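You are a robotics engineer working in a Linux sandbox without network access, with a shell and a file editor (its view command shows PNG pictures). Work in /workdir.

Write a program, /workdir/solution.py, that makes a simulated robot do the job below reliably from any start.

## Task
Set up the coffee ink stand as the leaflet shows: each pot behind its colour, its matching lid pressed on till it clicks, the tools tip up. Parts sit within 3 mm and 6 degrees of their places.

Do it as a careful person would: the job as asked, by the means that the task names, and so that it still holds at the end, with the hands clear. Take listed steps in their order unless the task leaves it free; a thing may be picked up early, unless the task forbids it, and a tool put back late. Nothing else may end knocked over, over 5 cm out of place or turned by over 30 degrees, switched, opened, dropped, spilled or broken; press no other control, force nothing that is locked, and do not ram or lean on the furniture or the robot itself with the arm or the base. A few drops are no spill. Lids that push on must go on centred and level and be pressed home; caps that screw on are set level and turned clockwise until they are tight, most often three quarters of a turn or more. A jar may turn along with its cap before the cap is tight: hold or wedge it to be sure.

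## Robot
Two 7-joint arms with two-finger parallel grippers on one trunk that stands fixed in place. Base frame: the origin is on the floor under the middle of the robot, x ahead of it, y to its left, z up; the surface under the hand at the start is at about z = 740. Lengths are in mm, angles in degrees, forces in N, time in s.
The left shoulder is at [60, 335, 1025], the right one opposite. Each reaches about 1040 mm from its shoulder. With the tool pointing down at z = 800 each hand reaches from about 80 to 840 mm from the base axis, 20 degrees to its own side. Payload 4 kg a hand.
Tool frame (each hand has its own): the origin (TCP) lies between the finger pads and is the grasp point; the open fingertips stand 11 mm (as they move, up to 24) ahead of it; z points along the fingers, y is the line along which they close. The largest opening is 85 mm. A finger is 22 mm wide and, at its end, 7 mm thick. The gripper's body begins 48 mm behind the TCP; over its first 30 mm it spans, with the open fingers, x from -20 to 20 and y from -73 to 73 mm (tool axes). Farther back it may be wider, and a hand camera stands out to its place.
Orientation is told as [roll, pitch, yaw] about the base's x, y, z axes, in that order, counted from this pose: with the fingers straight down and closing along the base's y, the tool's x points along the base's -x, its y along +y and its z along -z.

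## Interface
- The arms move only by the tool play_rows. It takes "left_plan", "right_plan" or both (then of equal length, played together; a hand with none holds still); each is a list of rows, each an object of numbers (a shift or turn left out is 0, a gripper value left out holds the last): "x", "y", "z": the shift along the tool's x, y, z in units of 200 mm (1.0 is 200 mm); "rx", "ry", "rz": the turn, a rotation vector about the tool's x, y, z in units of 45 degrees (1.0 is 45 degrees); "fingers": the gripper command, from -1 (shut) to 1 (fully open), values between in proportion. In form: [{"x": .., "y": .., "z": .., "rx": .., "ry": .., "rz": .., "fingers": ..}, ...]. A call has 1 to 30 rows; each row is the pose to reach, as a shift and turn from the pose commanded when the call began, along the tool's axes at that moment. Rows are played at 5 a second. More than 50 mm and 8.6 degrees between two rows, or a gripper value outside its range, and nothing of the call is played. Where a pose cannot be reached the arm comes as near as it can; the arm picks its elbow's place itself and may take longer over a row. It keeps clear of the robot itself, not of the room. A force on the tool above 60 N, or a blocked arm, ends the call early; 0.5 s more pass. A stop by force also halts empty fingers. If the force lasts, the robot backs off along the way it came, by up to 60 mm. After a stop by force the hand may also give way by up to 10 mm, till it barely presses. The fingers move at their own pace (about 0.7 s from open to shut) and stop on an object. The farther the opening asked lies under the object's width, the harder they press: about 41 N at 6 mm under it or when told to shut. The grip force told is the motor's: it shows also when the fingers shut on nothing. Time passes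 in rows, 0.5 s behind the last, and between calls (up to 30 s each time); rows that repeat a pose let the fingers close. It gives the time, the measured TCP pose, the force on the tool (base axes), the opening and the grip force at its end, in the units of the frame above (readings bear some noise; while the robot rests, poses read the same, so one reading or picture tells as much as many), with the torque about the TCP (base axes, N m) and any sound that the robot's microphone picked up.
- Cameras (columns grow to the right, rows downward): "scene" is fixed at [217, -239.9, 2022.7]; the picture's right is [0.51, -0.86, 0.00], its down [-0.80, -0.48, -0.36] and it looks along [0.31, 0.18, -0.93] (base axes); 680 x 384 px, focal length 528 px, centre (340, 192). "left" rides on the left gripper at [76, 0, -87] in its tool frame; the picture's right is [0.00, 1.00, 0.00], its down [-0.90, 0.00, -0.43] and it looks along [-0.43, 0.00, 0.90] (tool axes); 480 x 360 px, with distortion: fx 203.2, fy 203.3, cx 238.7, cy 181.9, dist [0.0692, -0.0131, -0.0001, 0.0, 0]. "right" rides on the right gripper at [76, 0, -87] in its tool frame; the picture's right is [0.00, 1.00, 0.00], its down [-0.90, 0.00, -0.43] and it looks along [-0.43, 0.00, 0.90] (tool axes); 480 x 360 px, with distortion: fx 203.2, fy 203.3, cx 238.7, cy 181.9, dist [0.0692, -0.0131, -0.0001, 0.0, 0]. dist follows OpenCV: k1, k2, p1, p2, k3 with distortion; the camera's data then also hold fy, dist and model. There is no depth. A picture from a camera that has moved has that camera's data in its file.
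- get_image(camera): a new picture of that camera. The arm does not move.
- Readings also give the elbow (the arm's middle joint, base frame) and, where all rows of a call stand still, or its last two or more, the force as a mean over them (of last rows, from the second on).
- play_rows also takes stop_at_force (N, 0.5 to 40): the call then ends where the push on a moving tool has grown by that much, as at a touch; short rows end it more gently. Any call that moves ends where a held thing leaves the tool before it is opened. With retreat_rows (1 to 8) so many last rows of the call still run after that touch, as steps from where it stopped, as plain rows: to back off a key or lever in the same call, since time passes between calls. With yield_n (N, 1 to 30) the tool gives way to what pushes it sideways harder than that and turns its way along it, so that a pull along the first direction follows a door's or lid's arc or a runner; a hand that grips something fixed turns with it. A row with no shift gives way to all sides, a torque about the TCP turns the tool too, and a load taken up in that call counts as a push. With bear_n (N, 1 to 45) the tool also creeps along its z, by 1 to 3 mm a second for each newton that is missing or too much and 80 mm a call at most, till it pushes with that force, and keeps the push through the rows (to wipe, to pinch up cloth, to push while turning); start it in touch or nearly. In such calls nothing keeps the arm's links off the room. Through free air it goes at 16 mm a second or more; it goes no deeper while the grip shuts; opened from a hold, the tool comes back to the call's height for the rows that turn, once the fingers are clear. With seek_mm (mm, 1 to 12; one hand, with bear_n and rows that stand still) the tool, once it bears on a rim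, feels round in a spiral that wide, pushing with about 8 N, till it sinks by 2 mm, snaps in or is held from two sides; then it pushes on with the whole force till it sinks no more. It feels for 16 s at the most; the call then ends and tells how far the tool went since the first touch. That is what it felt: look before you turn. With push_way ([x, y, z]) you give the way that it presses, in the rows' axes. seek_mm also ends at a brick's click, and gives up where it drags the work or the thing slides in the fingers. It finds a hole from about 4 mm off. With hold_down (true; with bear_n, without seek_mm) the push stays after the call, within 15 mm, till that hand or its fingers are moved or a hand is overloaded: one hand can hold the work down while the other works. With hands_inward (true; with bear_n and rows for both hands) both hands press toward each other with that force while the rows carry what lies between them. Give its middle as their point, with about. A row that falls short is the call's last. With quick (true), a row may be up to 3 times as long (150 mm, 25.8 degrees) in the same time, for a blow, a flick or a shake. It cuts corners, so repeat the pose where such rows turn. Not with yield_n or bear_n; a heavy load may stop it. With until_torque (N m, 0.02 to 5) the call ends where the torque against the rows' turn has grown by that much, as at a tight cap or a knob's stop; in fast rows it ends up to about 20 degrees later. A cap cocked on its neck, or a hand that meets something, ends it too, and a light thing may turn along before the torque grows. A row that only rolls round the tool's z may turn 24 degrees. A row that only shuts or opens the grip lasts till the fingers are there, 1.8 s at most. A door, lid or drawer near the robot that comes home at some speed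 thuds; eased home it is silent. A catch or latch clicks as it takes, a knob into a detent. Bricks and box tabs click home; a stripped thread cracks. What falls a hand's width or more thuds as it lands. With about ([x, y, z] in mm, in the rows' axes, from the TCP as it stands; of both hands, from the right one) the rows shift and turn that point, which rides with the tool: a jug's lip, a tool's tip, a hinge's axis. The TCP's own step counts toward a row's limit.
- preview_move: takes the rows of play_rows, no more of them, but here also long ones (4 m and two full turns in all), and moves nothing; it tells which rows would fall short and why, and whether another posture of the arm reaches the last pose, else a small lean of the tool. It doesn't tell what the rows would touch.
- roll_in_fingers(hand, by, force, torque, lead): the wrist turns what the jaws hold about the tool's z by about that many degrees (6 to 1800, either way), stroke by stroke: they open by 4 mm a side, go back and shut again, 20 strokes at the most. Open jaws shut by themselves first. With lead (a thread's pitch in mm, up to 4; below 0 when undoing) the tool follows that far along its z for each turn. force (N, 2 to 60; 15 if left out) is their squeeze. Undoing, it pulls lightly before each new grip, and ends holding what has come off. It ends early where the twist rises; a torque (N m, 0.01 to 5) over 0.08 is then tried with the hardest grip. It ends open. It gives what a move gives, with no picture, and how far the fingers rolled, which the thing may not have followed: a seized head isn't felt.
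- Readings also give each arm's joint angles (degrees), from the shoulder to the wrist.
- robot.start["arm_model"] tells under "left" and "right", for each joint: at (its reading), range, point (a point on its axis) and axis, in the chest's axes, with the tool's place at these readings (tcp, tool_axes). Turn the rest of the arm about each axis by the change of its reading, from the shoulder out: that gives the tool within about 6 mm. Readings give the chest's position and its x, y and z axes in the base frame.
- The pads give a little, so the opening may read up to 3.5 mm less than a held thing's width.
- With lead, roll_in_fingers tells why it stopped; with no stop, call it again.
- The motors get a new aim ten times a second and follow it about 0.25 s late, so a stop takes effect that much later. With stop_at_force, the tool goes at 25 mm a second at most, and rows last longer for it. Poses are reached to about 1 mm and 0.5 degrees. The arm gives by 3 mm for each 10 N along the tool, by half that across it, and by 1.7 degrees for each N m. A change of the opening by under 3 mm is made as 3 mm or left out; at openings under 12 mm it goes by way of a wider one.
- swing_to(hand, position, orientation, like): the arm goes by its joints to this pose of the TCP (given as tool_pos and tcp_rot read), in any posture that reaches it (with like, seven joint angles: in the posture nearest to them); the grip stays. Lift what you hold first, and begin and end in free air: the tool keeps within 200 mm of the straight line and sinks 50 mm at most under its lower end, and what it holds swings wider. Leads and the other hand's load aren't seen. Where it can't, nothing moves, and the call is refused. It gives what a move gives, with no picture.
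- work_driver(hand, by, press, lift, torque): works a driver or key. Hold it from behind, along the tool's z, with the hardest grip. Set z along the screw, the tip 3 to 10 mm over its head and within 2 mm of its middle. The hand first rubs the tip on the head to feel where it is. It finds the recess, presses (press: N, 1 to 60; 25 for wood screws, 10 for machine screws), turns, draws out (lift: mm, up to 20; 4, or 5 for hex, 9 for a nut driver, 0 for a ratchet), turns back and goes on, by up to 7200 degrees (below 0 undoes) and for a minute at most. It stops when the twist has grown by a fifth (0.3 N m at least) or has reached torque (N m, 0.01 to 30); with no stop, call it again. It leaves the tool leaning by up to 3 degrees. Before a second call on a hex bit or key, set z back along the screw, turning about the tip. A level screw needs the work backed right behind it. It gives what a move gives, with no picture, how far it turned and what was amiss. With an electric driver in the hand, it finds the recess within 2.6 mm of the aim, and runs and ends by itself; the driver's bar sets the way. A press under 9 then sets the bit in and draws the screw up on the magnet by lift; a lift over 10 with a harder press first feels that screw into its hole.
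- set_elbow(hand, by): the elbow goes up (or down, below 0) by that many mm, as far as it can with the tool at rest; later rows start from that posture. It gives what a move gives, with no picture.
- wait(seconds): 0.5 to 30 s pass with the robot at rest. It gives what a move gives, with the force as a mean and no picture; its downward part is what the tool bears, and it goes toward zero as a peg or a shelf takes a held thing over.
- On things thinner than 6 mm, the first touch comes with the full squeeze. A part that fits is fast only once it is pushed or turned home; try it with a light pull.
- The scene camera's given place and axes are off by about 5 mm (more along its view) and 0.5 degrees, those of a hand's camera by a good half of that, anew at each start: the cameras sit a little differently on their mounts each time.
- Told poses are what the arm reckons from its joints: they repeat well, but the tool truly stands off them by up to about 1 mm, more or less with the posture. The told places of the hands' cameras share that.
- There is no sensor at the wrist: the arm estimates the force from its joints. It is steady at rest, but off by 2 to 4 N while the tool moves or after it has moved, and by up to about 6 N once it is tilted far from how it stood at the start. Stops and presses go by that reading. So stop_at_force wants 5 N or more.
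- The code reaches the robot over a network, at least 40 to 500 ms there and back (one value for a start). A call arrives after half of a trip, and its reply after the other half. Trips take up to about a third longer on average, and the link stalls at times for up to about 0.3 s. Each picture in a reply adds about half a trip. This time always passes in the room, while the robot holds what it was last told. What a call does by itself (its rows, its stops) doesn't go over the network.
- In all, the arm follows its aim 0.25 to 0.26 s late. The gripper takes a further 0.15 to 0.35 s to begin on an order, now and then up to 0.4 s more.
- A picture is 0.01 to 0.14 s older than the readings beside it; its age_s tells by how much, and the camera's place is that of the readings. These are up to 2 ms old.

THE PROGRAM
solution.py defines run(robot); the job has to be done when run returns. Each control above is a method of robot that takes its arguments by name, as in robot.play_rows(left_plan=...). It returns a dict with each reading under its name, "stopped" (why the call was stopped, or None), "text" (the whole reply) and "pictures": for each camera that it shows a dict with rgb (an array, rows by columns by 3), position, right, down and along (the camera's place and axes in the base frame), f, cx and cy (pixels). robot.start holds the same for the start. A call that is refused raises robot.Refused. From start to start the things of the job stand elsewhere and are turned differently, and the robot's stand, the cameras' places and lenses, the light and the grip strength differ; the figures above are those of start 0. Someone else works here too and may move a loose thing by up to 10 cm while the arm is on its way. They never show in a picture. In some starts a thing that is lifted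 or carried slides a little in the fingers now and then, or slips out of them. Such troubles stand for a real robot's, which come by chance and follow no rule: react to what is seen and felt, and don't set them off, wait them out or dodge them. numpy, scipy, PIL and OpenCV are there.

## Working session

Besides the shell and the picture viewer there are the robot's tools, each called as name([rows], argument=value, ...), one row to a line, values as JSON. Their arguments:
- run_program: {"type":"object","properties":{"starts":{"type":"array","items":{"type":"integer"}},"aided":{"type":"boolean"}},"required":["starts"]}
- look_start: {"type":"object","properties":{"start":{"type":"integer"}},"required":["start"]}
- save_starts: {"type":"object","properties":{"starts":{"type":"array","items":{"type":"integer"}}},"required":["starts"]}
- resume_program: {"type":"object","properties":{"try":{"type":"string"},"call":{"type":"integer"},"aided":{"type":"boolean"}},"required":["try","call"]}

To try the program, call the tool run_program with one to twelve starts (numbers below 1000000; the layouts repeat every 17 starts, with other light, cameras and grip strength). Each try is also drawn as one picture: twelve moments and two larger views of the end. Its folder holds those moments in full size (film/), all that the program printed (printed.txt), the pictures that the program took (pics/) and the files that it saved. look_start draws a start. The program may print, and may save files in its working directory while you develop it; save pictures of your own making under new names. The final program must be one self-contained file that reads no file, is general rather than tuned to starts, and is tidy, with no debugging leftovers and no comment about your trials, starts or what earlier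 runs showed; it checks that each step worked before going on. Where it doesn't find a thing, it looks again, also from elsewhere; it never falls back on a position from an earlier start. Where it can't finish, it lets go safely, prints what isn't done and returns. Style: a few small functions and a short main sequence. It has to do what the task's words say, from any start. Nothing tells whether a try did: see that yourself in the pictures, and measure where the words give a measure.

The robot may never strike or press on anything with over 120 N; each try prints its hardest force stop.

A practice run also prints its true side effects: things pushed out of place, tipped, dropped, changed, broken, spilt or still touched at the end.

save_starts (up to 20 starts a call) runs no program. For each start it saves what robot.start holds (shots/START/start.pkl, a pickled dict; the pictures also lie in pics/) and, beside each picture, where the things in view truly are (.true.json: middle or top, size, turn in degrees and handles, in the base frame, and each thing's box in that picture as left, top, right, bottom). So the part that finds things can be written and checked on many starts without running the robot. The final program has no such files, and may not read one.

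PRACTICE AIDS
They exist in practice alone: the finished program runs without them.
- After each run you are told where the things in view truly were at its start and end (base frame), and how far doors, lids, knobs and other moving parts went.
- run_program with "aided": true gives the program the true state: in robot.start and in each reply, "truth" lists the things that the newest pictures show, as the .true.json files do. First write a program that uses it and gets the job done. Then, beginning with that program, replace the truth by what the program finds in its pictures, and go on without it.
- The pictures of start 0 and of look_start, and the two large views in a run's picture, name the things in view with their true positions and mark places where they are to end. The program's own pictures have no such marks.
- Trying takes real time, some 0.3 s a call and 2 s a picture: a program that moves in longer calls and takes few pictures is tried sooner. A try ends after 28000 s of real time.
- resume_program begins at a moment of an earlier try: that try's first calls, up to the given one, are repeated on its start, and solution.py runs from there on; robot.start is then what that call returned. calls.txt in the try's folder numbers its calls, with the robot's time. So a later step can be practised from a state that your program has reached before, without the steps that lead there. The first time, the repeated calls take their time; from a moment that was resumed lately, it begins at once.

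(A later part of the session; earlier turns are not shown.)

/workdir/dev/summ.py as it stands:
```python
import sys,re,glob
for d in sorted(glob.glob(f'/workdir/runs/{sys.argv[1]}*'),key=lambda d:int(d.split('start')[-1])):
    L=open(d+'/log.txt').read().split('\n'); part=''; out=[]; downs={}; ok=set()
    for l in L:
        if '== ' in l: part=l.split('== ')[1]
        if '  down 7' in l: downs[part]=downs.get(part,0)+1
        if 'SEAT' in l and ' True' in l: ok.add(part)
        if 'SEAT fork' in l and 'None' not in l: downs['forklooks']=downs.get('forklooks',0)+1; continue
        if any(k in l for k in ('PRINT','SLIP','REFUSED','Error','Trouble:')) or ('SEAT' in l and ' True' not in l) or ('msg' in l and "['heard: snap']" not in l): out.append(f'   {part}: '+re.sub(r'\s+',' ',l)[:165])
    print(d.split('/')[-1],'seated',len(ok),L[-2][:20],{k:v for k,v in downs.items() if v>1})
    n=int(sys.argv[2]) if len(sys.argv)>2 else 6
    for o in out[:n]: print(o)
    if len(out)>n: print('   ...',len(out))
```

run_program(starts=[104,105,106,107,108,109,110,111,112,113,114,115])

```text
start 104: the program ran to its end; ended at 813 s after 702 calls; force stops 0; side effects: none; picture: runs/032_start104/film.png
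truly, at the start (base frame, mm): pale coffee ink pot middle [615.0, 270.0, 768.0], turned -90.0 degrees; light coffee ink pot middle [516.0, 187.0, 768.0], turned -164.0 degrees; strong coffee ink pot middle [535.0, 270.0, 768.0], turned -90.0 degrees; dark coffee ink pot middle [615.0, 190.0, 768.0], turned -90.0 degrees; rail post middle [695.0, 180.0, 784.0], turned -90.0 degrees; rail post middle [695.0, 120.0, 784.0], turned -90.0 degrees; tool rail middle [760.0, 150.0, 762.0], turned -90.0 degrees; inking fork middle [695.0, -190.0, 825.0], turned -90.0 degrees; wash brush middle [695.0, -120.0, 828.0], turned -90.0 degrees; dip pen middle [695.0, -60.0, 826.0], turned -90.0 degrees; pot lid middle [535.0, -270.0, 755.0], turned -90.0 degrees; pot lid middle [615.0, -270.0, 755.0], turned -90.0 degrees; pot lid middle [611.0, -206.0, 755.0], turned -171.0 degrees; pot lid middle [535.0, -190.0, 755.0], turned -90.0 degrees; ink stand base middle [565.0, 0.0, 760.0], turned -90.0 degrees; ink stand project board middle [635.0, 0.0, 764.0], turned -90.0 degrees
truly, at the end (base frame, mm): pale coffee ink pot middle [542.0, 82.0, 776.0], turned -90.0 degrees; light coffee ink pot middle [541.0, 28.0, 776.0], turned -162.0 degrees; strong coffee ink pot middle [542.0, -27.0, 776.0], turned -91.0 degrees; dark coffee ink pot middle [541.0, -82.0, 776.0], turned -90.0 degrees; rail post middle [600.0, 92.0, 792.0], turned -90.0 degrees; rail post middle [599.0, -92.0, 792.0], turned -90.0 degrees; tool rail middle [599.0, 0.0, 818.0], turned -90.0 degrees; inking fork middle [599.0, 48.0, 833.0], turned -90.0 degrees; wash brush middle [599.0, 0.0, 836.0], turned -90.0 degrees; dip pen middle [599.0, -48.0, 834.0], turned -90.0 degrees; pot lid middle [542.0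, 82.0, 794.0], turned -90.0 degrees; pot lid middle [541.0, 28.0, 794.0], turned -90.0 degrees; pot lid middle [542.0, -27.0, 794.0], turned -171.0 degrees; pot lid middle [541.0, -82.0, 794.0], turned -90.0 degrees; yellow t-shirt middle [669.0, -533.0, 774.0], its own corners (two of the hem, then the upper outer ends) [[738.0, -533.0, 742.0], [681.0, -533.0, 741.0], [640.0, -439.0, 741.0], [728.0, -615.0, 745.0]], the middle of its top edge [578.0, -528.0, 741.0], 21% lying open; ink stand base middle [565.0, 0.0, 760.0], turned -90.0 degrees
The stand is set up.

start 105: the program ran to its end; ended at 743 s after 662 calls; force stops 0; side effects: none; picture: runs/032_start105/film.png
truly, at the start (base frame, mm): pale coffee ink pot middle [615.0, 120.0, 768.0], turned -90.0 degrees; light coffee ink pot middle [516.0, 54.0, 768.0], turned 113.0 degrees; strong coffee ink pot middle [535.0, 120.0, 768.0], turned -90.0 degrees; dark coffee ink pot middle [610.0, 54.0, 768.0], turned -118.0 degrees; rail post middle [695.0, 30.0, 784.0], turned -90.0 degrees; rail post middle [695.0, -30.0, 784.0], turned -90.0 degrees; tool rail middle [760.0, 0.0, 762.0], turned -90.0 degrees; inking fork middle [695.0, -340.0, 825.0], turned -90.0 degrees; wash brush middle [695.0, -270.0, 828.0], turned -90.0 degrees; dip pen middle [695.0, -210.0, 826.0], turned -90.0 degrees; pot lid middle [535.0, -420.0, 755.0], turned -90.0 degrees; pot lid middle [615.0, -420.0, 755.0], turned -90.0 degrees; pot lid middle [615.0, -340.0, 755.0], turned -90.0 degrees; pot lid middle [535.0, -340.0, 755.0], turned -90.0 degrees; ink stand base middle [565.0, -150.0, 760.0], turned -90.0 degrees; ink stand project board middle [635.0, -150.0, 764.0], turned -90.0 degrees
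truly, at the end (base frame, mm): strong coffee ink pot middle [541.0, -178.0, 776.0], turned -90.0 degrees; dark coffee ink pot middle [541.0, -233.0, 776.0], turned -118.0 degrees; rail post middle [599.0, -58.0, 792.0], turned -90.0 degrees; rail post middle [599.0, -242.0, 792.0], turned -89.0 degrees; tool rail middle [599.0, -150.0, 818.0], turned -90.0 degrees; inking fork middle [598.0, -101.0, 833.0], turned -90.0 degrees; wash brush middle [599.0, -150.0, 836.0], turned -90.0 degrees; dip pen middle [599.0, -199.0, 834.0], turned -90.0 degrees; pot lid middle [541.0, -68.0, 794.0], turned -90.0 degrees; pot lid middle [541.0, -123.0, 794.0], turned -90.0 degrees; pot lid middle [541.0, -178.0, 794.0], turned -90.0 degrees; pot lid middle [541.0, -233.0, 794.0], turned -90.0 degrees; yellow t-shirt middle [669.0, -683.0, 774.0], its own corners (two of the hem, then the upper outer ends) [[738.0, -683.0, 742.0], [681.0, -683.0, 741.0], [640.0, -589.0, 741.0], [728.0, -765.0, 745.0]], the middle of its top edge [578.0, -678.0, 741.0], 21% lying open; ink stand base middle [565.0, -150.0, 760.0], turned -90.0 degrees
The stand is set up.

start 106: the program ran to its end; ended at 699 s after 640 calls; force stops 0; side effects: none; picture: runs/032_start106/film.png
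truly, at the start (base frame, mm): pale coffee ink pot middle [615.0, 270.0, 768.0], turned -90.0 degrees; light coffee ink pot middle [535.0, 190.0, 768.0], turned -90.0 degrees; strong coffee ink pot middle [535.0, 270.0, 768.0], turned -90.0 degrees; dark coffee ink pot middle [615.0, 190.0, 768.0], turned -90.0 degrees; rail post middle [695.0, 180.0, 784.0], turned -90.0 degrees; rail post middle [695.0, 120.0, 784.0], turned -90.0 degrees; tool rail middle [760.0, 150.0, 762.0], turned -90.0 degrees; inking fork middle [695.0, -190.0, 825.0], turned -90.0 degrees; wash brush middle [695.0, -120.0, 828.0], turned -90.0 degrees; dip pen middle [695.0, -60.0, 826.0], turned -90.0 degrees; pot lid middle [535.0, -270.0, 755.0], turned -90.0 degrees; pot lid middle [598.0, -263.0, 755.0], turned -87.0 degrees; pot lid middle [615.0, -190.0, 755.0], turned -90.0 degrees; pot lid middle [515.0, -177.0, 755.0], turned 127.0 degrees; ink stand base middle [565.0, 0.0, 760.0], turned -90.0 degrees; ink stand project board middle [635.0, 0.0, 764.0], turned -90.0 degrees
truly, at the end (base frame, mm): pale coffee ink pot middle [542.0, 83.0, 776.0], turned -90.0 degrees; light coffee ink pot middle [541.0, 28.0, 776.0], turned -90.0 degrees; strong coffee ink pot middle [541.0, -27.0, 776.0], turned -90.0 degrees; dark coffee ink pot middle [541.0, -82.0, 776.0], turned -90.0 degrees; rail post middle [599.0, 93.0, 792.0], turned -90.0 degrees; rail post middle [599.0, -91.0, 792.0], turned -90.0 degrees; tool rail middle [600.0, 0.0, 818.0], turned -90.0 degrees; inking fork middle [600.0, 49.0, 833.0], turned -90.0 degrees; wash brush middle [599.0, 0.0, 836.0], turned -90.0 degrees; dip pen middle [600.0, -48.0, 834.0], turned -89.0 degrees; pot lid middle [542.0,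 83.0, 794.0], turned -90.0 degrees; pot lid middle [541.0, 28.0, 795.0], turned -87.0 degrees; pot lid middle [541.0, -26.0, 795.0], turned -90.0 degrees; pot lid middle [541.0, -82.0, 794.0], turned 128.0 degrees; yellow t-shirt middle [669.0, -533.0, 774.0], its own corners (two of the hem, then the upper outer ends) [[738.0, -533.0, 742.0], [681.0, -533.0, 741.0], [641.0, -439.0, 741.0], [728.0, -615.0, 745.0]], the middle of its top edge [578.0, -527.0, 741.0], 21% lying open; ink stand base middle [565.0, 1.0, 760.0], turned -90.0 degrees
The stand is set up.

start 107: the program ran to its end; ended at 864 s after 703 calls; force stops 0; side effects: none; picture: runs/032_start107/film.png
truly, at the start (base frame, mm): pale coffee ink pot middle [615.0, 270.0, 768.0], turned -90.0 degrees; light coffee ink pot middle [535.0, 190.0, 768.0], turned -90.0 degrees; strong coffee ink pot middle [535.0, 270.0, 768.0], turned -90.0 degrees; dark coffee ink pot middle [615.0, 170.0, 768.0], turned 107.0 degrees; rail post middle [695.0, 180.0, 784.0], turned -90.0 degrees; rail post middle [695.0, 120.0, 784.0], turned -90.0 degrees; tool rail middle [760.0, 150.0, 762.0], turned -90.0 degrees; inking fork middle [695.0, -190.0, 825.0], turned -90.0 degrees; wash brush middle [695.0, -120.0, 828.0], turned -90.0 degrees; dip pen middle [695.0, -60.0, 826.0], turned -90.0 degrees; pot lid middle [535.0, -270.0, 755.0], turned -90.0 degrees; pot lid middle [615.0, -270.0, 755.0], turned -90.0 degrees; pot lid middle [615.0, -190.0, 755.0], turned -90.0 degrees; pot lid middle [524.0, -171.0, 755.0], turned 179.0 degrees; ink stand base middle [565.0, 0.0, 760.0], turned -90.0 degrees; ink stand project board middle [635.0, 0.0, 764.0], turned -90.0 degrees
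truly, at the end (base frame, mm): pale coffee ink pot middle [542.0, 83.0, 776.0], turned -90.0 degrees; light coffee ink pot middle [542.0, 28.0, 776.0], turned -91.0 degrees; strong coffee ink pot middle [542.0, -27.0, 776.0], turned -90.0 degrees; dark coffee ink pot middle [541.0, -82.0, 776.0], turned 105.0 degrees; rail post middle [600.0, 92.0, 792.0], turned -90.0 degrees; rail post middle [599.0, -92.0, 792.0], turned -90.0 degrees; tool rail middle [762.0, 151.0, 762.0], turned -90.0 degrees; inking fork middle [695.0, -190.0, 825.0], turned -90.0 degrees; wash brush middle [695.0, -120.0, 828.0], turned -90.0 degrees; dip pen middle [695.0, -60.0, 826.0], turned -90.0 degrees; pot lid middle [542.0, 83.0, 794.0], turned -90.0 degrees; pot lid middle [542.0, 28.0, 794.0], turned -82.0 degrees; pot lid middle [542.0, -27.0, 794.0], turned -90.0 degrees; pot lid middle [541.0, -82.0, 794.0], turned 179.0 degrees; yellow t-shirt middle [669.0, -533.0, 774.0], its own corners (two of the hem, then the upper outer ends) [[738.0, -533.0, 742.0], [681.0, -533.0, 741.0], [640.0, -439.0, 741.0], [728.0, -615.0, 745.0]], the middle of its top edge [578.0, -528.0, 741.0], 21% lying open; ink stand base middle [565.0, 0.0, 760.0], turned -90.0 degrees
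rail: the left arm fell short (stopped in row 7 (left hand): the held thing left the tool); looking again
rail: the rail lies where the fingers cannot get at it; looking again
rail: the rail lies where the fingers cannot get at it; looking again
rail: the rail lies where the fingers cannot get at it; looking again
rail: the rail lies where the fingers cannot get at it; looking again
rail: the rail lies where the fingers cannot get at it; looking again
rail: the rail lies where the fingers cannot get at it; looking again
Stopped: the rail could not be put in its place.
Not in place: rail, pen, brush, fork.

start 108: the program ran to its end; ended at 1250 s after 837 calls; force stops 0; side effects: none; picture: runs/032_start108/film.png
truly, at the start (base frame, mm): pale coffee ink pot middle [615.0, 270.0, 768.0], turned -90.0 degrees; light coffee ink pot middle [535.0, 190.0, 768.0], turned -90.0 degrees; strong coffee ink pot middle [535.0, 270.0, 768.0], turned -90.0 degrees; dark coffee ink pot middle [615.0, 190.0, 768.0], turned -90.0 degrees; rail post middle [695.0, 180.0, 784.0], turned -90.0 degrees; rail post middle [695.0, 120.0, 784.0], turned -90.0 degrees; tool rail middle [760.0, 150.0, 762.0], turned -90.0 degrees; inking fork middle [695.0, -190.0, 825.0], turned -90.0 degrees; wash brush middle [695.0, -120.0, 828.0], turned -90.0 degrees; dip pen middle [695.0, -60.0, 826.0], turned -90.0 degrees; pot lid middle [535.0, -270.0, 755.0], turned -90.0 degrees; pot lid middle [615.0, -270.0, 755.0], turned -90.0 degrees; pot lid middle [596.0, -189.0, 755.0], turned 19.0 degrees; pot lid middle [535.0, -190.0, 755.0], turned -90.0 degrees; ink stand base middle [565.0, 0.0, 760.0], turned -90.0 degrees; ink stand project board middle [635.0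, 0.0, 764.0], turned -90.0 degrees
truly, at the end (base frame, mm): pale coffee ink pot middle [541.0, 83.0, 776.0], turned -90.0 degrees; strong coffee ink pot middle [542.0, -27.0, 776.0], turned -90.0 degrees; dark coffee ink pot middle [541.0, -82.0, 776.0], turned -94.0 degrees; rail post middle [541.0, 272.0, 757.0], turned 10.0 degrees; rail post middle [600.0, -91.0, 792.0], turned -90.0 degrees; tool rail middle [787.0, 150.0, 758.0], turned -110.0 degrees; inking fork middle [695.0, -190.0, 825.0], turned -90.0 degrees; wash brush middle [695.0, -120.0, 828.0], turned -90.0 degrees; dip pen middle [695.0, -60.0, 826.0], turned -90.0 degrees; pot lid middle [541.0, 83.0, 794.0], turned -90.0 degrees; pot lid middle [541.0, 28.0, 794.0], turned -90.0 degrees; pot lid middle [542.0, -27.0, 794.0], turned 19.0 degrees; pot lid middle [541.0, -82.0, 794.0], turned -90.0 degrees; ink stand base middle [565.0, 0.0, 760.0], turned -90.0 degrees; ink stand project board middle [635.0, 0.0, 764.0], turned -90.0 degrees; yellow t-shirt middle [669.0, -533.0, 774.0], its own corners (two of the hem, then the upper outer ends) [[738.0, -533.0, 742.0], [681.0, -533.0, 741.0], [640.0, -439.0, 741.0], [728.0, -615.0, 745.0]], the middle of its top edge [578.0, -528.0, 741.0], 21% lying open
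left post: the left post is no longer where it was; looking again
left post: the left post is no longer where it was; looking again
left post: the left arm fell short (stopped in row 5 (left hand): the held thing left the tool); looking again
left post: the left arm fell short (out of reach); looking again
left post: the left arm fell short (out of reach); looking again
left post: the left arm fell short (out of reach); looking again
left post: the left arm fell short (out of reach); looking again
left post: the left arm fell short (out of reach); looking again
left post: the left arm fell short (out of reach); looking again
left post: the left arm fell short (out of reach); looking again
left post: the left arm fell short (out of reach); looking again
Stopped: the left post could not be put in its place.
The left hand could not be parked: the left arm fell short (out of reach).
Not in place: left post, rail, pen, brush, fork.

start 109: the program ran to its end; ended at 781 s after 721 calls; force stops 0; side effects: none; picture: runs/032_start109/film.png
truly, at the start (base frame, mm): pale coffee ink pot middle [606.0, 186.0, 768.0], turned 179.0 degrees; light coffee ink pot middle [535.0, 90.0, 768.0], turned -90.0 degrees; strong coffee ink pot middle [535.0, 170.0, 768.0], turned -90.0 degrees; dark coffee ink pot middle [615.0, 90.0, 768.0], turned -90.0 degrees; rail post middle [695.0, 80.0, 784.0], turned -90.0 degrees; rail post middle [695.0, 20.0, 784.0], turned -90.0 degrees; tool rail middle [760.0, 50.0, 762.0], turned -90.0 degrees; inking fork middle [695.0, -290.0, 825.0], turned -90.0 degrees; wash brush middle [695.0, -220.0, 828.0], turned -90.0 degrees; dip pen middle [695.0, -160.0, 826.0], turned -90.0 degrees; pot lid middle [535.0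, -370.0, 755.0], turned -90.0 degrees; pot lid middle [615.0, -370.0, 755.0], turned -90.0 degrees; pot lid middle [615.0, -290.0, 755.0], turned -90.0 degrees; pot lid middle [517.0, -309.0, 755.0], turned 120.0 degrees; ink stand base middle [565.0, -100.0, 760.0], turned -90.0 degrees; ink stand project board middle [635.0, -100.0, 764.0], turned -90.0 degrees
truly, at the end (base frame, mm): light coffee ink pot middle [541.0, -72.0, 776.0], turned -92.0 degrees; strong coffee ink pot middle [542.0, -128.0, 776.0], turned -90.0 degrees; dark coffee ink pot middle [542.0, -182.0, 776.0], turned -90.0 degrees; rail post middle [600.0, -8.0, 792.0], turned -90.0 degrees; rail post middle [600.0, -192.0, 792.0], turned -90.0 degrees; tool rail middle [600.0, -99.0, 818.0], turned -90.0 degrees; inking fork middle [598.0, -51.0, 833.0], turned -90.0 degrees; wash brush middle [600.0, -99.0, 836.0], turned -90.0 degrees; dip pen middle [600.0, -148.0, 834.0], turned -90.0 degrees; pot lid middle [541.0, -17.0, 794.0], turned -90.0 degrees; pot lid middle [541.0, -72.0, 794.0], turned -90.0 degrees; pot lid middle [541.0, -127.0, 795.0], turned -90.0 degrees; pot lid middle [542.0, -182.0, 794.0], turned 120.0 degrees; yellow t-shirt middle [669.0, -633.0, 774.0], its own corners (two of the hem, then the upper outer ends) [[738.0, -633.0, 742.0], [681.0, -633.0, 741.0], [641.0, -539.0, 741.0], [728.0, -715.0, 745.0]], the middle of its top edge [578.0, -627.0, 741.0], 21% lying open; ink stand base middle [566.0, -100.0, 760.0], turned -90.0 degrees
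orange pot: the orange pot is no longer where it was; looking again
The stand is set up.

start 110: the program ran to its end; ended at 1017 s after 795 calls; force stops 0; side effects: none; picture: runs/032_start110/film.png
truly, at the start (base frame, mm): pale coffee ink pot middle [615.0, 220.0, 768.0], turned -90.0 degrees; light coffee ink pot middle [535.0, 140.0, 768.0], turned -90.0 degrees; strong coffee ink pot middle [535.0, 220.0, 768.0], turned -90.0 degrees; dark coffee ink pot middle [615.0, 140.0, 768.0], turned -90.0 degrees; rail post middle [695.0, 130.0, 784.0], turned -90.0 degrees; rail post middle [695.0, 70.0, 784.0], turned -90.0 degrees; tool rail middle [760.0, 100.0, 762.0], turned -90.0 degrees; inking fork middle [695.0, -240.0, 825.0], turned -90.0 degrees; wash brush middle [695.0, -170.0, 828.0], turned -90.0 degrees; dip pen middle [695.0, -110.0, 826.0], turned -90.0 degrees; pot lid middle [535.0, -320.0, 755.0], turned -90.0 degrees; pot lid middle [599.0, -313.0, 755.0], turned -100.0 degrees; pot lid middle [615.0, -240.0, 755.0], turned -90.0 degrees; pot lid middle [552.0, -222.0, 755.0], turned -90.0 degrees; ink stand base middle [565.0, -50.0, 760.0], turned -90.0 degrees; ink stand project board middle [635.0, -50.0, 764.0], turned -90.0 degrees
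truly, at the end (base frame, mm): pale coffee ink pot middle [541.0, 32.0, 776.0], turned -84.0 degrees; light coffee ink pot middle [542.0, -22.0, 776.0], turned -90.0 degrees; strong coffee ink pot middle [542.0, -78.0, 776.0], turned -90.0 degrees; dark coffee ink pot middle [542.0, -132.0, 776.0], turned -90.0 degrees; rail post middle [599.0, 41.0, 792.0], turned -90.0 degrees; rail post middle [599.0, -143.0, 792.0], turned -90.0 degrees; tool rail middle [600.0, -51.0, 818.0], turned -90.0 degrees; inking fork middle [599.0, -2.0, 833.0], turned -90.0 degrees; wash brush middle [599.0, -51.0, 836.0], turned -91.0 degrees; dip pen middle [599.0, -99.0, 834.0], turned -91.0 degrees; pot lid middle [541.0, 32.0, 794.0], turned -100.0 degrees; pot lid middle [542.0, -22.0, 794.0], turned -100.0 degrees; pot lid middle [542.0, -78.0, 794.0], turned -90.0 degrees; pot lid middle [542.0, -132.0, 794.0], turned -90.0 degrees; yellow t-shirt middle [669.0, -583.0, 774.0], its own corners (two of the hem, then the upper outer ends) [[738.0, -583.0, 742.0], [681.0, -583.0, 741.0], [641.0, -489.0, 741.0], [728.0, -665.0, 745.0]], the middle of its top edge [578.0, -577.0, 741.0], 21% lying open; ink stand base middle [565.0, -50.0, 760.0], turned -90.0 degrees
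right post: the right post is no longer where it was; looking again
The stand is set up.

start 111: the program ran to its end; ended at 727 s after 642 calls; force stops 0; side effects: none; picture: runs/032_start111/film.png
truly, at the start (base frame, mm): pale coffee ink pot middle [615.0, 170.0, 768.0], turned -90.0 degrees; light coffee ink pot middle [548.0, 78.0, 768.0], turned -92.0 degrees; strong coffee ink pot middle [535.0, 170.0, 768.0], turned -90.0 degrees; dark coffee ink pot middle [615.0, 90.0, 768.0], turned -90.0 degrees; rail post middle [695.0, 80.0, 784.0], turned -90.0 degrees; rail post middle [695.0, 20.0, 784.0], turned -90.0 degrees; tool rail middle [760.0, 50.0, 762.0], turned -90.0 degrees; inking fork middle [695.0, -290.0, 825.0], turned -90.0 degrees; wash brush middle [695.0, -220.0, 828.0], turned -90.0 degrees; dip pen middle [695.0, -160.0, 826.0], turned -90.0 degrees; pot lid middle [535.0, -370.0, 755.0], turned -90.0 degrees; pot lid middle [615.0, -370.0, 755.0], turned -90.0 degrees; pot lid middle [615.0, -290.0, 755.0], turned -90.0 degrees; pot lid middle [535.0, -290.0, 755.0], turned -90.0 degrees; ink stand base middle [565.0, -100.0, 760.0], turned -90.0 degrees; ink stand project board middle [635.0, -100.0, 764.0], turned -90.0 degrees
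truly, at the end (base frame, mm): strong coffee ink pot middle [542.0, -128.0, 776.0], turned -90.0 degrees; dark coffee ink pot middle [541.0, -183.0, 776.0], turned -90.0 degrees; rail post middle [600.0, -8.0, 792.0], turned -90.0 degrees; rail post middle [600.0, -192.0, 792.0], turned -90.0 degrees; tool rail middle [599.0, -100.0, 818.0], turned -90.0 degrees; inking fork middle [600.0, -52.0, 833.0], turned -90.0 degrees; wash brush middle [599.0, -100.0, 836.0], turned -90.0 degrees; dip pen middle [600.0, -148.0, 834.0], turned -83.0 degrees; pot lid middle [542.0, -17.0, 794.0], turned -90.0 degrees; pot lid middle [541.0, -72.0, 794.0], turned -90.0 degrees; pot lid middle [542.0, -128.0, 794.0], turned -83.0 degrees; pot lid middle [541.0, -183.0, 794.0], turned -90.0 degrees; yellow t-shirt middle [669.0, -633.0, 774.0], its own corners (two of the hem, then the upper outer ends) [[738.0, -633.0, 742.0], [681.0, -633.0, 741.0], [641.0, -539.0, 741.0], [728.0, -715.0, 745.0]], the middle of its top edge [578.0, -627.0, 741.0], 21% lying open; ink stand base middle [566.0, -100.0, 760.0], turned -90.0 degrees
The stand is set up.

start 112: the program ran to its end; ended at 1013 s after 851 calls; force stops 0; side effects: none; picture: runs/032_start112/film.png
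truly, at the start (base frame, mm): pale coffee ink pot middle [615.0, 220.0, 768.0], turned -90.0 degrees; light coffee ink pot middle [525.0, 152.0, 768.0], turned -135.0 degrees; strong coffee ink pot middle [535.0, 220.0, 768.0], turned -90.0 degrees; dark coffee ink pot middle [629.0, 156.0, 768.0], turned -166.0 degrees; rail post middle [695.0, 130.0, 784.0], turned -90.0 degrees; rail post middle [695.0, 70.0, 784.0], turned -90.0 degrees; tool rail middle [760.0, 100.0, 762.0], turned -90.0 degrees; inking fork middle [695.0, -240.0, 825.0], turned -90.0 degrees; wash brush middle [695.0, -170.0, 828.0], turned -90.0 degrees; dip pen middle [695.0, -110.0, 826.0], turned -90.0 degrees; pot lid middle [535.0, -320.0, 755.0], turned -90.0 degrees; pot lid middle [615.0, -320.0, 755.0], turned -90.0 degrees; pot lid middle [615.0, -240.0, 755.0], turned -90.0 degrees; pot lid middle [535.0, -240.0, 755.0], turned -90.0 degrees; ink stand base middle [565.0, -50.0, 760.0], turned -90.0 degrees; ink stand project board middle [635.0, -50.0, 764.0], turned -90.0 degrees
truly, at the end (base frame, mm): strong coffee ink pot middle [541.0, -78.0, 776.0], turned -90.0 degrees; dark coffee ink pot middle [541.0, -133.0, 776.0], turned -169.0 degrees; rail post middle [599.0, 42.0, 792.0], turned -90.0 degrees; rail post middle [599.0, -142.0, 792.0], turned -90.0 degrees; tool rail middle [599.0, -50.0, 818.0], turned -90.0 degrees; inking fork middle [600.0, -2.0, 833.0], turned -90.0 degrees; wash brush middle [598.0, -50.0, 836.0], turned -90.0 degrees; dip pen middle [599.0, -98.0, 834.0], turned -90.0 degrees; pot lid middle [541.0, -78.0, 794.0], turned -90.0 degrees; pot lid middle [541.0, -133.0, 794.0], turned -90.0 degrees; yellow t-shirt middle [669.0, -583.0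, 774.0], its own corners (two of the hem, then the upper outer ends) [[738.0, -583.0, 742.0], [681.0, -583.0, 741.0], [640.0, -489.0, 741.0], [728.0, -665.0, 745.0]], the middle of its top edge [578.0, -578.0, 741.0], 21% lying open; ink stand base middle [565.0, -50.0, 760.0], turned -90.0 degrees
right post: the right post is no longer where it was; looking again
The stand is set up.

start 113: the program ran to its end; ended at 862 s after 750 calls; force stops 0; side effects: none; picture: runs/032_start113/film.png
truly, at the start (base frame, mm): pale coffee ink pot middle [623.0, 140.0, 768.0], turned -56.0 degrees; light coffee ink pot middle [540.0, 21.0, 768.0], turned 122.0 degrees; strong coffee ink pot middle [535.0, 120.0, 768.0], turned -90.0 degrees; dark coffee ink pot middle [615.0, 40.0, 768.0], turned -90.0 degrees; rail post middle [695.0, 30.0, 784.0], turned -90.0 degrees; rail post middle [695.0, -30.0, 784.0], turned -90.0 degrees; tool rail middle [760.0, 0.0, 762.0], turned -90.0 degrees; inking fork middle [695.0, -340.0, 825.0], turned -90.0 degrees; wash brush middle [695.0, -270.0, 828.0], turned -90.0 degrees; dip pen middle [695.0, -210.0, 826.0], turned -90.0 degrees; pot lid middle [551.0, -439.0, 755.0], turned 17.0 degrees; pot lid middle [627.0, -426.0, 755.0], turned 121.0 degrees; pot lid middle [615.0, -340.0, 755.0], turned -90.0 degrees; pot lid middle [535.0, -340.0, 755.0], turned -90.0 degrees; ink stand base middle [565.0, -150.0, 760.0], turned -90.0 degrees; ink stand project board middle [635.0, -150.0, 764.0], turned -90.0 degrees
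truly, at the end (base frame, mm): light coffee ink pot middle [542.0, -123.0, 776.0], turned 122.0 degrees; strong coffee ink pot middle [542.0, -178.0, 776.0], turned -90.0 degrees; dark coffee ink pot middle [542.0, -233.0, 776.0], turned -90.0 degrees; rail post middle [600.0, -243.0, 792.0], turned -90.0 degrees; rail post middle [600.0, -59.0, 792.0], turned -90.0 degrees; tool rail middle [601.0, -150.0, 818.0], turned -90.0 degrees; inking fork middle [600.0, -102.0, 833.0], turned -91.0 degrees; wash brush middle [600.0, -151.0, 836.0], turned -89.0 degrees; dip pen middle [600.0, -199.0, 834.0], turned -90.0 degrees; pot lid middle [542.0, -68.0, 794.0], turned 16.0 degrees; pot lid middle [542.0, -123.0, 794.0], turned 121.0 degrees; pot lid middle [542.0, -178.0, 794.0], turned -90.0 degrees; pot lid middle [542.0, -233.0, 794.0], turned -90.0 degrees; yellow t-shirt middle [669.0, -683.0, 774.0], its own corners (two of the hem, then the upper outer ends) [[738.0, -683.0, 742.0], [681.0, -683.0, 741.0], [641.0, -589.0, 741.0], [728.0, -765.0, 745.0]], the middle of its top edge [578.0, -677.0, 741.0], 21% lying open; ink stand base middle [566.0, -150.0, 760.0], turned -90.0 degrees
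orange lid: the orange lid is no longer where it was; looking again
The stand is set up.

start 114: the program ran to its end; ended at 826 s after 671 calls; force stops 0; side effects: none; picture: runs/032_start114/film.png
truly, at the start (base frame, mm): pale coffee ink pot middle [615.0, 270.0, 768.0], turned -90.0 degrees; light coffee ink pot middle [535.0, 190.0, 768.0], turned -90.0 degrees; strong coffee ink pot middle [535.0, 270.0, 768.0], turned -90.0 degrees; dark coffee ink pot middle [615.0, 190.0, 768.0], turned -90.0 degrees; rail post middle [695.0, 180.0, 784.0], turned -90.0 degrees; rail post middle [695.0, 120.0, 784.0], turned -90.0 degrees; tool rail middle [760.0, 150.0, 762.0], turned -90.0 degrees; inking fork middle [695.0, -190.0, 825.0], turned -90.0 degrees; wash brush middle [695.0, -120.0, 828.0], turned -90.0 degrees; dip pen middle [695.0, -60.0, 826.0], turned -90.0 degrees; pot lid middle [552.0, -251.0, 755.0], turned 29.0 degrees; pot lid middle [615.0, -270.0, 755.0], turned -90.0 degrees; pot lid middle [615.0, -190.0, 755.0], turned -90.0 degrees; pot lid middle [535.0, -190.0, 755.0], turned -90.0 degrees; ink stand base middle [565.0, 0.0, 760.0], turned -90.0 degrees; ink stand project board middle [635.0, 0.0, 764.0], turned -90.0 degrees
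truly, at the end (base frame, mm): pale coffee ink pot middle [541.0, 82.0, 776.0], turned -90.0 degrees; light coffee ink pot middle [541.0, 27.0, 776.0], turned -88.0 degrees; strong coffee ink pot middle [542.0, -28.0, 776.0], turned -89.0 degrees; dark coffee ink pot middle [542.0, -83.0, 776.0], turned -90.0 degrees; rail post middle [600.0, -93.0, 792.0], turned -90.0 degrees; rail post middle [599.0, 91.0, 792.0], turned -90.0 degrees; tool rail middle [599.0, -1.0, 818.0], turned -90.0 degrees; inking fork middle [600.0, 48.0, 833.0], turned -90.0 degrees; wash brush middle [599.0, -1.0, 836.0], turned -91.0 degrees; dip pen middle [599.0, -49.0, 834.0], turned -90.0 degrees; pot lid middle [541.0, 82.0, 794.0], turned 28.0 degrees; pot lid middle [541.0, 27.0, 794.0], turned -90.0 degrees; pot lid middle [542.0, -28.0, 794.0], turned -90.0 degrees; pot lid middle [542.0, -83.0, 794.0], turned -90.0 degrees; yellow t-shirt middle [669.0, -533.0, 774.0], its own corners (two of the hem, then the upper outer ends) [[738.0, -533.0, 742.0], [681.0, -533.0, 741.0], [640.0, -439.0, 741.0], [728.0, -615.0, 745.0]], the middle of its top edge [578.0, -528.0, 741.0], 21% lying open; ink stand base middle [565.0, 0.0, 760.0], turned -90.0 degrees
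The stand is set up.

start 115: the program ran to its end; ended at 984 s after 830 calls; force stops 0; side effects: none; picture: runs/032_start115/film.png
truly, at the start (base frame, mm): pale coffee ink pot middle [615.0, 170.0, 768.0], turned -90.0 degrees; light coffee ink pot middle [535.0, 90.0, 768.0], turned -90.0 degrees; strong coffee ink pot middle [535.0, 170.0, 768.0], turned -90.0 degrees; dark coffee ink pot middle [615.0, 90.0, 768.0], turned -90.0 degrees; rail post middle [695.0, 80.0, 784.0], turned -90.0 degrees; rail post middle [695.0, 20.0, 784.0], turned -90.0 degrees; tool rail middle [760.0, 50.0, 762.0], turned -90.0 degrees; inking fork middle [695.0, -290.0, 825.0], turned -90.0 degrees; wash brush middle [695.0, -220.0, 828.0], turned -90.0 degrees; dip pen middle [695.0, -160.0, 826.0], turned -90.0 degrees; pot lid middle [519.0, -384.0, 755.0], turned 67.0 degrees; pot lid middle [615.0, -370.0, 755.0], turned -90.0 degrees; pot lid middle [599.0, -272.0, 755.0], turned 13.0 degrees; pot lid middle [532.0, -281.0, 755.0], turned -127.0 degrees; ink stand base middle [565.0, -100.0, 760.0], turned -90.0 degrees; ink stand project board middle [635.0, -100.0, 764.0], turned -90.0 degrees
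truly, at the end (base frame, mm): pale coffee ink pot middle [542.0, -17.0, 776.0], turned -90.0 degrees; light coffee ink pot middle [541.0, -72.0, 776.0], turned -91.0 degrees; strong coffee ink pot middle [542.0, -127.0, 776.0], turned -90.0 degrees; dark coffee ink pot middle [542.0, -182.0, 776.0], turned -90.0 degrees; rail post middle [599.0, -8.0, 792.0], turned -90.0 degrees; rail post middle [600.0, -191.0, 792.0], turned -90.0 degrees; tool rail middle [599.0, -99.0, 818.0], turned -90.0 degrees; inking fork middle [599.0, -51.0, 833.0], turned -90.0 degrees; wash brush middle [599.0, -99.0, 836.0], turned -90.0 degrees; dip pen middle [599.0, -147.0, 834.0], turned -90.0 degrees; pot lid middle [542.0, -17.0, 794.0], turned 62.0 degrees; pot lid middle [541.0, -72.0, 794.0], turned -90.0 degrees; pot lid middle [542.0, -127.0, 794.0], turned 12.0 degrees; pot lid middle [542.0, -182.0, 794.0], turned -127.0 degrees; yellow t-shirt middle [669.0, -633.0, 774.0], its own corners (two of the hem, then the upper outer ends) [[738.0, -633.0, 742.0], [681.0, -633.0, 741.0], [641.0, -539.0, 741.0], [728.0, -715.0, 745.0]], the middle of its top edge [578.0, -627.0, 741.0], 21% lying open; ink stand base middle [565.0, -100.0, 760.0], turned -90.0 degrees
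yellow lid: the right arm fell short (stopped in row 5 (right hand): the held thing left the tool); looking again
left post: the left post is no longer where it was; looking again
The stand is set up.
```

```bash
cd /workdir; sed -n '/== rail/,$p' runs/032_start107/log.txt | sed 's/  */ /g' | cut -c1-170 | head -42; echo; sed -n '/== left post/,$p' runs/032_start108/log.txt | sed 's/  */ /g' | grep -v "confirm False" | cut -c1-230 | head -75
```

```text
[441 473s] == rail
[443 475s] match [758.4 150.8 757.1 0.1] 1.0
[447 480s] confirm True [445, 447] score 1.0 [760.1 150.6 757.1] [1.0, 1.0]
[457 494s] picked left [759.7 150.2 757.1 0.1 -0.1 0. ] w 28.1 f 36.7 
[457 494s] deliver left [ -0.7 -0.7 -20.1 13.5 -0.1 -89.8] w 28.1
[458 496s] msg left [758.9, 156.3, 859.4] ['stopped in row 7 (left hand): the held thing left the tool; the commanded pose is now the measured one']
[460 499s] PRINT rail: the left arm fell short (stopped in row 7 (left hand): the held thing left the tool); looking again
[470 514s] confirm False [468, 470] score 0.0 [600.6 0.4 814.4] [1.0, 1.0]
[474 517s] confirm False [472, 474] score 0.0 [599. 0.6 812.7] [0.0, 0.0]
[474 517s] SEAT rail None False 
[486 534s] confirm True [484, 486, 480] score 1.0 [761.7 151. 756.4] [0.99, 0.99, 0.99]
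[486 534s] lying left 478 no truth
[498 554s] confirm True [492, 494, 496] score 1.0 [761.7 151.3 756.8] [0.99, 1.0, 1.0]
[498 554s] lying left 490 no truth
[498 554s] PRINT rail: the rail lies where the fingers cannot get at it; looking again
[508 570s] confirm False [506, 508] score 0.0 [600.3 0.5 814.3] [1.0, 1.0]
[512 574s] confirm False [510, 512] score 0.0 [599.2 0.6 812.5] [0.0, 0.0]
[512 574s] SEAT rail None False 
[524 591s] confirm True [520, 518, 522] score 1.0 [761. 150.6 758.2] [0.99, 1.0, 1.0]
[524 591s] lying left 516 no truth
[536 611s] confirm True [530, 532, 534] score 1.0 [761.8 151.2 756.6] [0.99, 1.0, 1.0]
[536 611s] lying left 528 no truth
[536 611s] PRINT rail: the rail lies where the fingers cannot get at it; looking again
[546 627s] confirm False [544, 546] score 0.0 [600.5 0.4 814.5] [0.97, 1.0]
[550 630s] confirm False [548, 550] score 0.0 [599. 0.6 812.3] [0.0, 0.0]
[550 630s] SEAT rail None False 
[562 647s] confirm True [558, 556, 560] score 1.0 [761.8 151.3 756.4] [0.99, 1.0, 1.0]
[562 647s] lying left 554 no truth
[574 668s] confirm True [568, 570, 572] score 1.0 [761.7 151.3 756.9] [0.99, 1.0, 1.0]
[574 668s] lying left 566 no truth
[574 668s] PRINT rail: the rail lies where the fingers cannot get at it; looking again
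[584 684s] confirm False [582, 584] score 0.0 [600.4 0.6 814.1] [1.0, 1.0]
[588 687s] confirm False [586, 588] score 0.0 [599. 0.6 812.7] [0.0, 0.0]
[588 687s] SEAT rail None False 
[600 704s] confirm True [592, 600, 598] score 1.0 [761.5 151. 757.1] [0.98, 0.99, 0.99]
[600 704s] lying left 592 no truth
[612 724s] confirm True [606, 608, 610] score 1.0 [761.8 151.4 756.9] [0.99, 1.0, 1.0]
[612 724s] lying left 604 no truth
[612 724s] PRINT rail: the rail lies where the fingers cannot get at it; looking again
[622 740s] confirm False [620, 622] score 0.0 [600.8 0.4 814.7] [1.0, 1.0]
[626 744s] confirm False [624, 626] score 0.0 [599.2 0.4 812.4] [0.0, 0.0]
[626 744s] SEAT rail None False 

[403 468s] == left post
[405 471s] match [710.2 179.8 750.4 0.1] 0.96
[409 476s] confirm True [407, 409] score 0.96 [695. 179.6 770.4] [0.61, 0.64]
[412 479s] PRINT left post: the left post is no longer where it was; looking again
[426 498s] SEAT left post None False 
[438 518s] confirm True [430, 434, 436] score 0.89 [599.8 -92. 758.5] [0.9, 0.93, 0.98]
[438 518s] confirm True [432, 438, 434] score 0.98 [694.6 179.5 750.1] [0.93, 0.93, 0.94]
[438 518s] lying left 430 no truth
[451 549s] confirm True [449, 451, 447] score 0.98 [598.2 -92.1 758.5] [0.91, 0.92, 0.96]
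[451 549s] lying right 443 no truth
[464 579s] confirm True [458, 462, 456] score 1.0 [695.1 179.3 750.5] [0.88, 0.89, 0.94]
[464 579s] lying left 456 no truth
[477 608s] confirm True [469, 471, 475] score 0.96 [598.2 -92. 758.7] [0.93, 0.93, 0.97]
[477 608s] lying right 469 no truth
[490 635s] lying left 482 no truth
[503 656s] lying right 495 no truth
[516 687s] lying left 508 no truth
[529 718s] lying right 521 no truth
[531 727s] match [628. -72.7 750.5 -0. ] 0.89
[535 730s] confirm True [533, 535] score 1.0 [598. -91.6 770.5] [0.53, 0.62]
[537 732s] match [ 669.9 -414.7 750.4 -0. ] 0.91
[544 742s] match [713.2 176.8 750.4 0.1] 0.93
[548 746s] confirm True [546, 548] score 0.98 [695. 179.4 770.4] [0.56, 0.58]
[552 750s] PRINT left post: the left post is no longer where it was; looking again
[566 768s] SEAT left post None False 
[578 788s] confirm True [570, 578, 574] score 1.0 [694.7 179.4 750.5] [0.91, 0.93, 0.95]
[578 788s] confirm True [570, 574, 576] score 0.94 [599.7 -91.9 759. ] [0.9, 0.93, 0.97]
[578 788s] lying left 570 no truth
[591 819s] lying right 583 no truth
[604 849s] confirm True [602, 596, 598] score 1.0 [695. 179.3 750.5] [0.9, 0.91, 0.92]
[604 849s] lying left 596 no truth
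[617 878s] confirm True [609, 617, 615] score 0.9 [598.1 -91.9 758.5] [0.93, 0.94, 0.95]
[617 878s] lying right 609 no truth
[630 904s] lying left 622 no truth
[643 926s] lying right 635 no truth
[656 956s] lying left 648 no truth
[669 986s] lying right 661 no truth
[671 995s] match [628. -72.7 750.5 -0. ] 0.96
[677 1001s] match [ 669.9 -414.7 750.4 -0. ] 0.83
[684 1010s] match [708.2 177.8 750.4 0.1] 0.93
[688 1014s] confirm True [686, 688] score 1.0 [695. 179.6 750.4] [0.94, 0.93]
[700 1029s] picked left [695.3 179.4 750.4 -0. -0. 0.1] w 16.1 f 29.7 
[700 1029s] deliver left [-19.1 -0. -43.7 0.2 30. 0.1] w 16.1
[701 1031s] msg left [690.1, 180.3, 845.6] ['stopped in row 5 (left hand): the held thing left the tool; the commanded pose is now the measured one']
[703 1034s] PRINT left post: the left arm fell short (stopped in row 5 (left hand): the held thing left the tool); looking again
[717 1054s] SEAT left post None False 
[729 1074s] confirm True [723, 727, 721] score 0.94 [599.9 -90.9 760.2] [0.79, 0.81, 0.86]
[729 1074s] lying left 721 no truth
[742 1104s] confirm True [740, 742, 738] score 0.95 [598.1 -92. 758.7] [0.9, 0.9, 0.95]
[742 1104s] lying right 734 no truth
[755 1134s] confirm True [753, 749, 747] score 0.99 [715.7 363.5 756.4] [0.89, 0.9, 0.92]
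[755 1134s] lying left 747 no truth
[767 1153s] confirm True [761, 765, 759] score 1.0 [715.1 364. 756.4] [0.8, 0.81, 0.91]
[767 1153s] lying left 759 no truth
[767 1153s] PLAN left shift [124.7 344.4 28.6 0. 0. 36.9]
[777 1170s] reached [0.2 0.2 3.2] F [0.7, 1.2, -0.5]
[784 1184s] reached [0.7 0.3 4.5] F [1.4, 1.1, -1.4]
[798 1204s] confirm True [790, 796, 798] score 0.99 [541.4 237.5 756.3] [0.83, 0.89, 0.93]
[798 1204s] lying left 790 no truth
[798 1204s] PLAN left take [ -8.4 239.3 25.4 0. 45. -175.2]
[807 1224s] reached [0.9 0.1 7.4] F [-1.2, 0.2, 1.6]
[811 1229s] REFUSED swing_to it found no way there; nothing moved
[812 1233s] msg left [563.2, 249.5, 1012.3] ['left hand out of reach, approached as far as the arm can: row 10 (row 10: joint 6, 7 at its end (1 is at the shoulder); short by 1.0 mm and 7.0 degree']
[814 1234s] REFUSED swing_to it found no way there; nothing moved
[815 1235s] msg left [562.2, 248.5, 1014.0] ['left hand out of reach, approached as far as the arm can: row 1 (row 1: joint 6, 7 at its end (1 is at the shoulder); short by 3.0 mm and 8.0 degrees)']
[815 1235s] PRINT left post: the left arm fell short (out of reach); looking again
[817 1236s] REFUSED swing_to it found no way there; nothing moved
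[818 1237s] msg left [560.8, 235.2, 1012.7] ['left hand out of reach, approached as far as the arm can: row 1 (row 1: joint 6, 7 at its end (1 is at the shoulder); short by 22.0 mm and 3.0 degrees']
[818 1237s] PRINT left post: the left arm fell short (out of reach); looking again
[820 1238s] REFUSED swing_to it found no way there; nothing moved
[821 1239s] msg left [559.8, 223.2, 1012.7] ['left hand out of reach, approached as far as the arm can: row 1 (row 1: joint 6, 7 at its end (1 is at the shoulder); short by 28.0 mm and 4.0 degrees']
[821 1239s] PRINT left post: the left arm fell short (out of reach); looking again
[823 1240s] REFUSED swing_to it found no way there; nothing moved
[824 1241s] msg left [558.1, 210.4, 1013.0] ['left hand out of reach, approached as far as the arm can: row 1 (row 1: joint 6, 7 at its end (1 is at the shoulder); short by 24.0 mm and 4.0 degrees']
[824 1241s] PRINT left post: the left arm fell short (out of reach); looking again
```

```bash
cd /workdir && python3 dev/summ.py 032 3 | cut -c1-170
```

```text
032_start104 seated 15 [702 813s] end {'forklooks': 5}
   final: [702 813s] PRINT The stand is set up.
032_start105 seated 15 [662 743s] end {'rail': 2, 'forklooks': 4}
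   final: [662 743s] PRINT The stand is set up.
032_start106 seated 15 [640 698s] end {'forklooks': 3}
   final: [640 698s] PRINT The stand is set up.
032_start107 seated 10 [703 864s] end {}
   rail: [458 496s] msg left [758.9, 156.3, 859.4] ['stopped in row 7 (left hand): the held thing left the tool; the commanded pose is now the measured one']
   rail: [460 499s] PRINT rail: the left arm fell short (stopped in row 7 (left hand): the held thing left the tool); looking again
   rail: [474 517s] SEAT rail None False 
   ... 17
032_start108 seated 9 [837 1250s] end {}
   left post: [412 479s] PRINT left post: the left post is no longer where it was; looking again
   left post: [426 498s] SEAT left post None False 
   left post: [552 750s] PRINT left post: the left post is no longer where it was; looking again
   ... 37
032_start109 seated 15 [721 781s] end {'rail': 2, 'forklooks': 4}
   orange pot: [118 131s] PRINT orange pot: the orange pot is no longer where it was; looking again
   orange pot: [132 148s] SEAT orange pot None False 
   final: [721 781s] PRINT The stand is set up.
032_start110 seated 15 [795 1017s] end {'black pot': 3, 'forklooks': 3}
   right post: [386 441s] PRINT right post: the right post is no longer where it was; looking again
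   right post: [400 459s] SEAT right post None False 
   final: [795 1017s] PRINT The stand is set up.
032_start111 seated 15 [642 727s] end {'forklooks': 3}
   final: [642 727s] PRINT The stand is set up.
032_start112 seated 15 [851 1013s] end {'yellow pot': 3, 'orange lid': 3, 'forklooks': 3}
   yellow pot: [181 196s] SEAT yellow pot [-0.8 0.1 3.3 0.2 0. 0. ] False 
   yellow pot: [215 230s] SEAT yellow pot [-1.3 -0.5 3.2 0.1 0. -0. ] False 
   right post: [455 482s] PRINT right post: the right post is no longer where it was; looking again
   ... 5
032_start113 seated 15 [750 862s] end {'right post': 2, 'fork': 2, 'forklooks': 6}
   orange lid: [300 339s] PRINT orange lid: the orange lid is no longer where it was; looking again
   orange lid: [314 357s] SEAT orange lid None False 
   final: [750 862s] PRINT The stand is set up.
032_start114 seated 15 [671 826s] end {'forklooks': 4}
   final: [671 826s] PRINT The stand is set up.
032_start115 seated 15 [830 984s] end {'forklooks': 3}
   yellow lid: [334 353s] msg right [578.3, -279.3, 835.3] ['stopped in row 5 (right hand): the held thing left the tool; the commanded pose is now the measured one']
   yellow lid: [336 355s] PRINT yellow lid: the right arm fell short (stopped in row 5 (right hand): the held thing left the tool); looking again
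   yellow lid: [350 370s] SEAT yellow lid None False 
   ... 6
```

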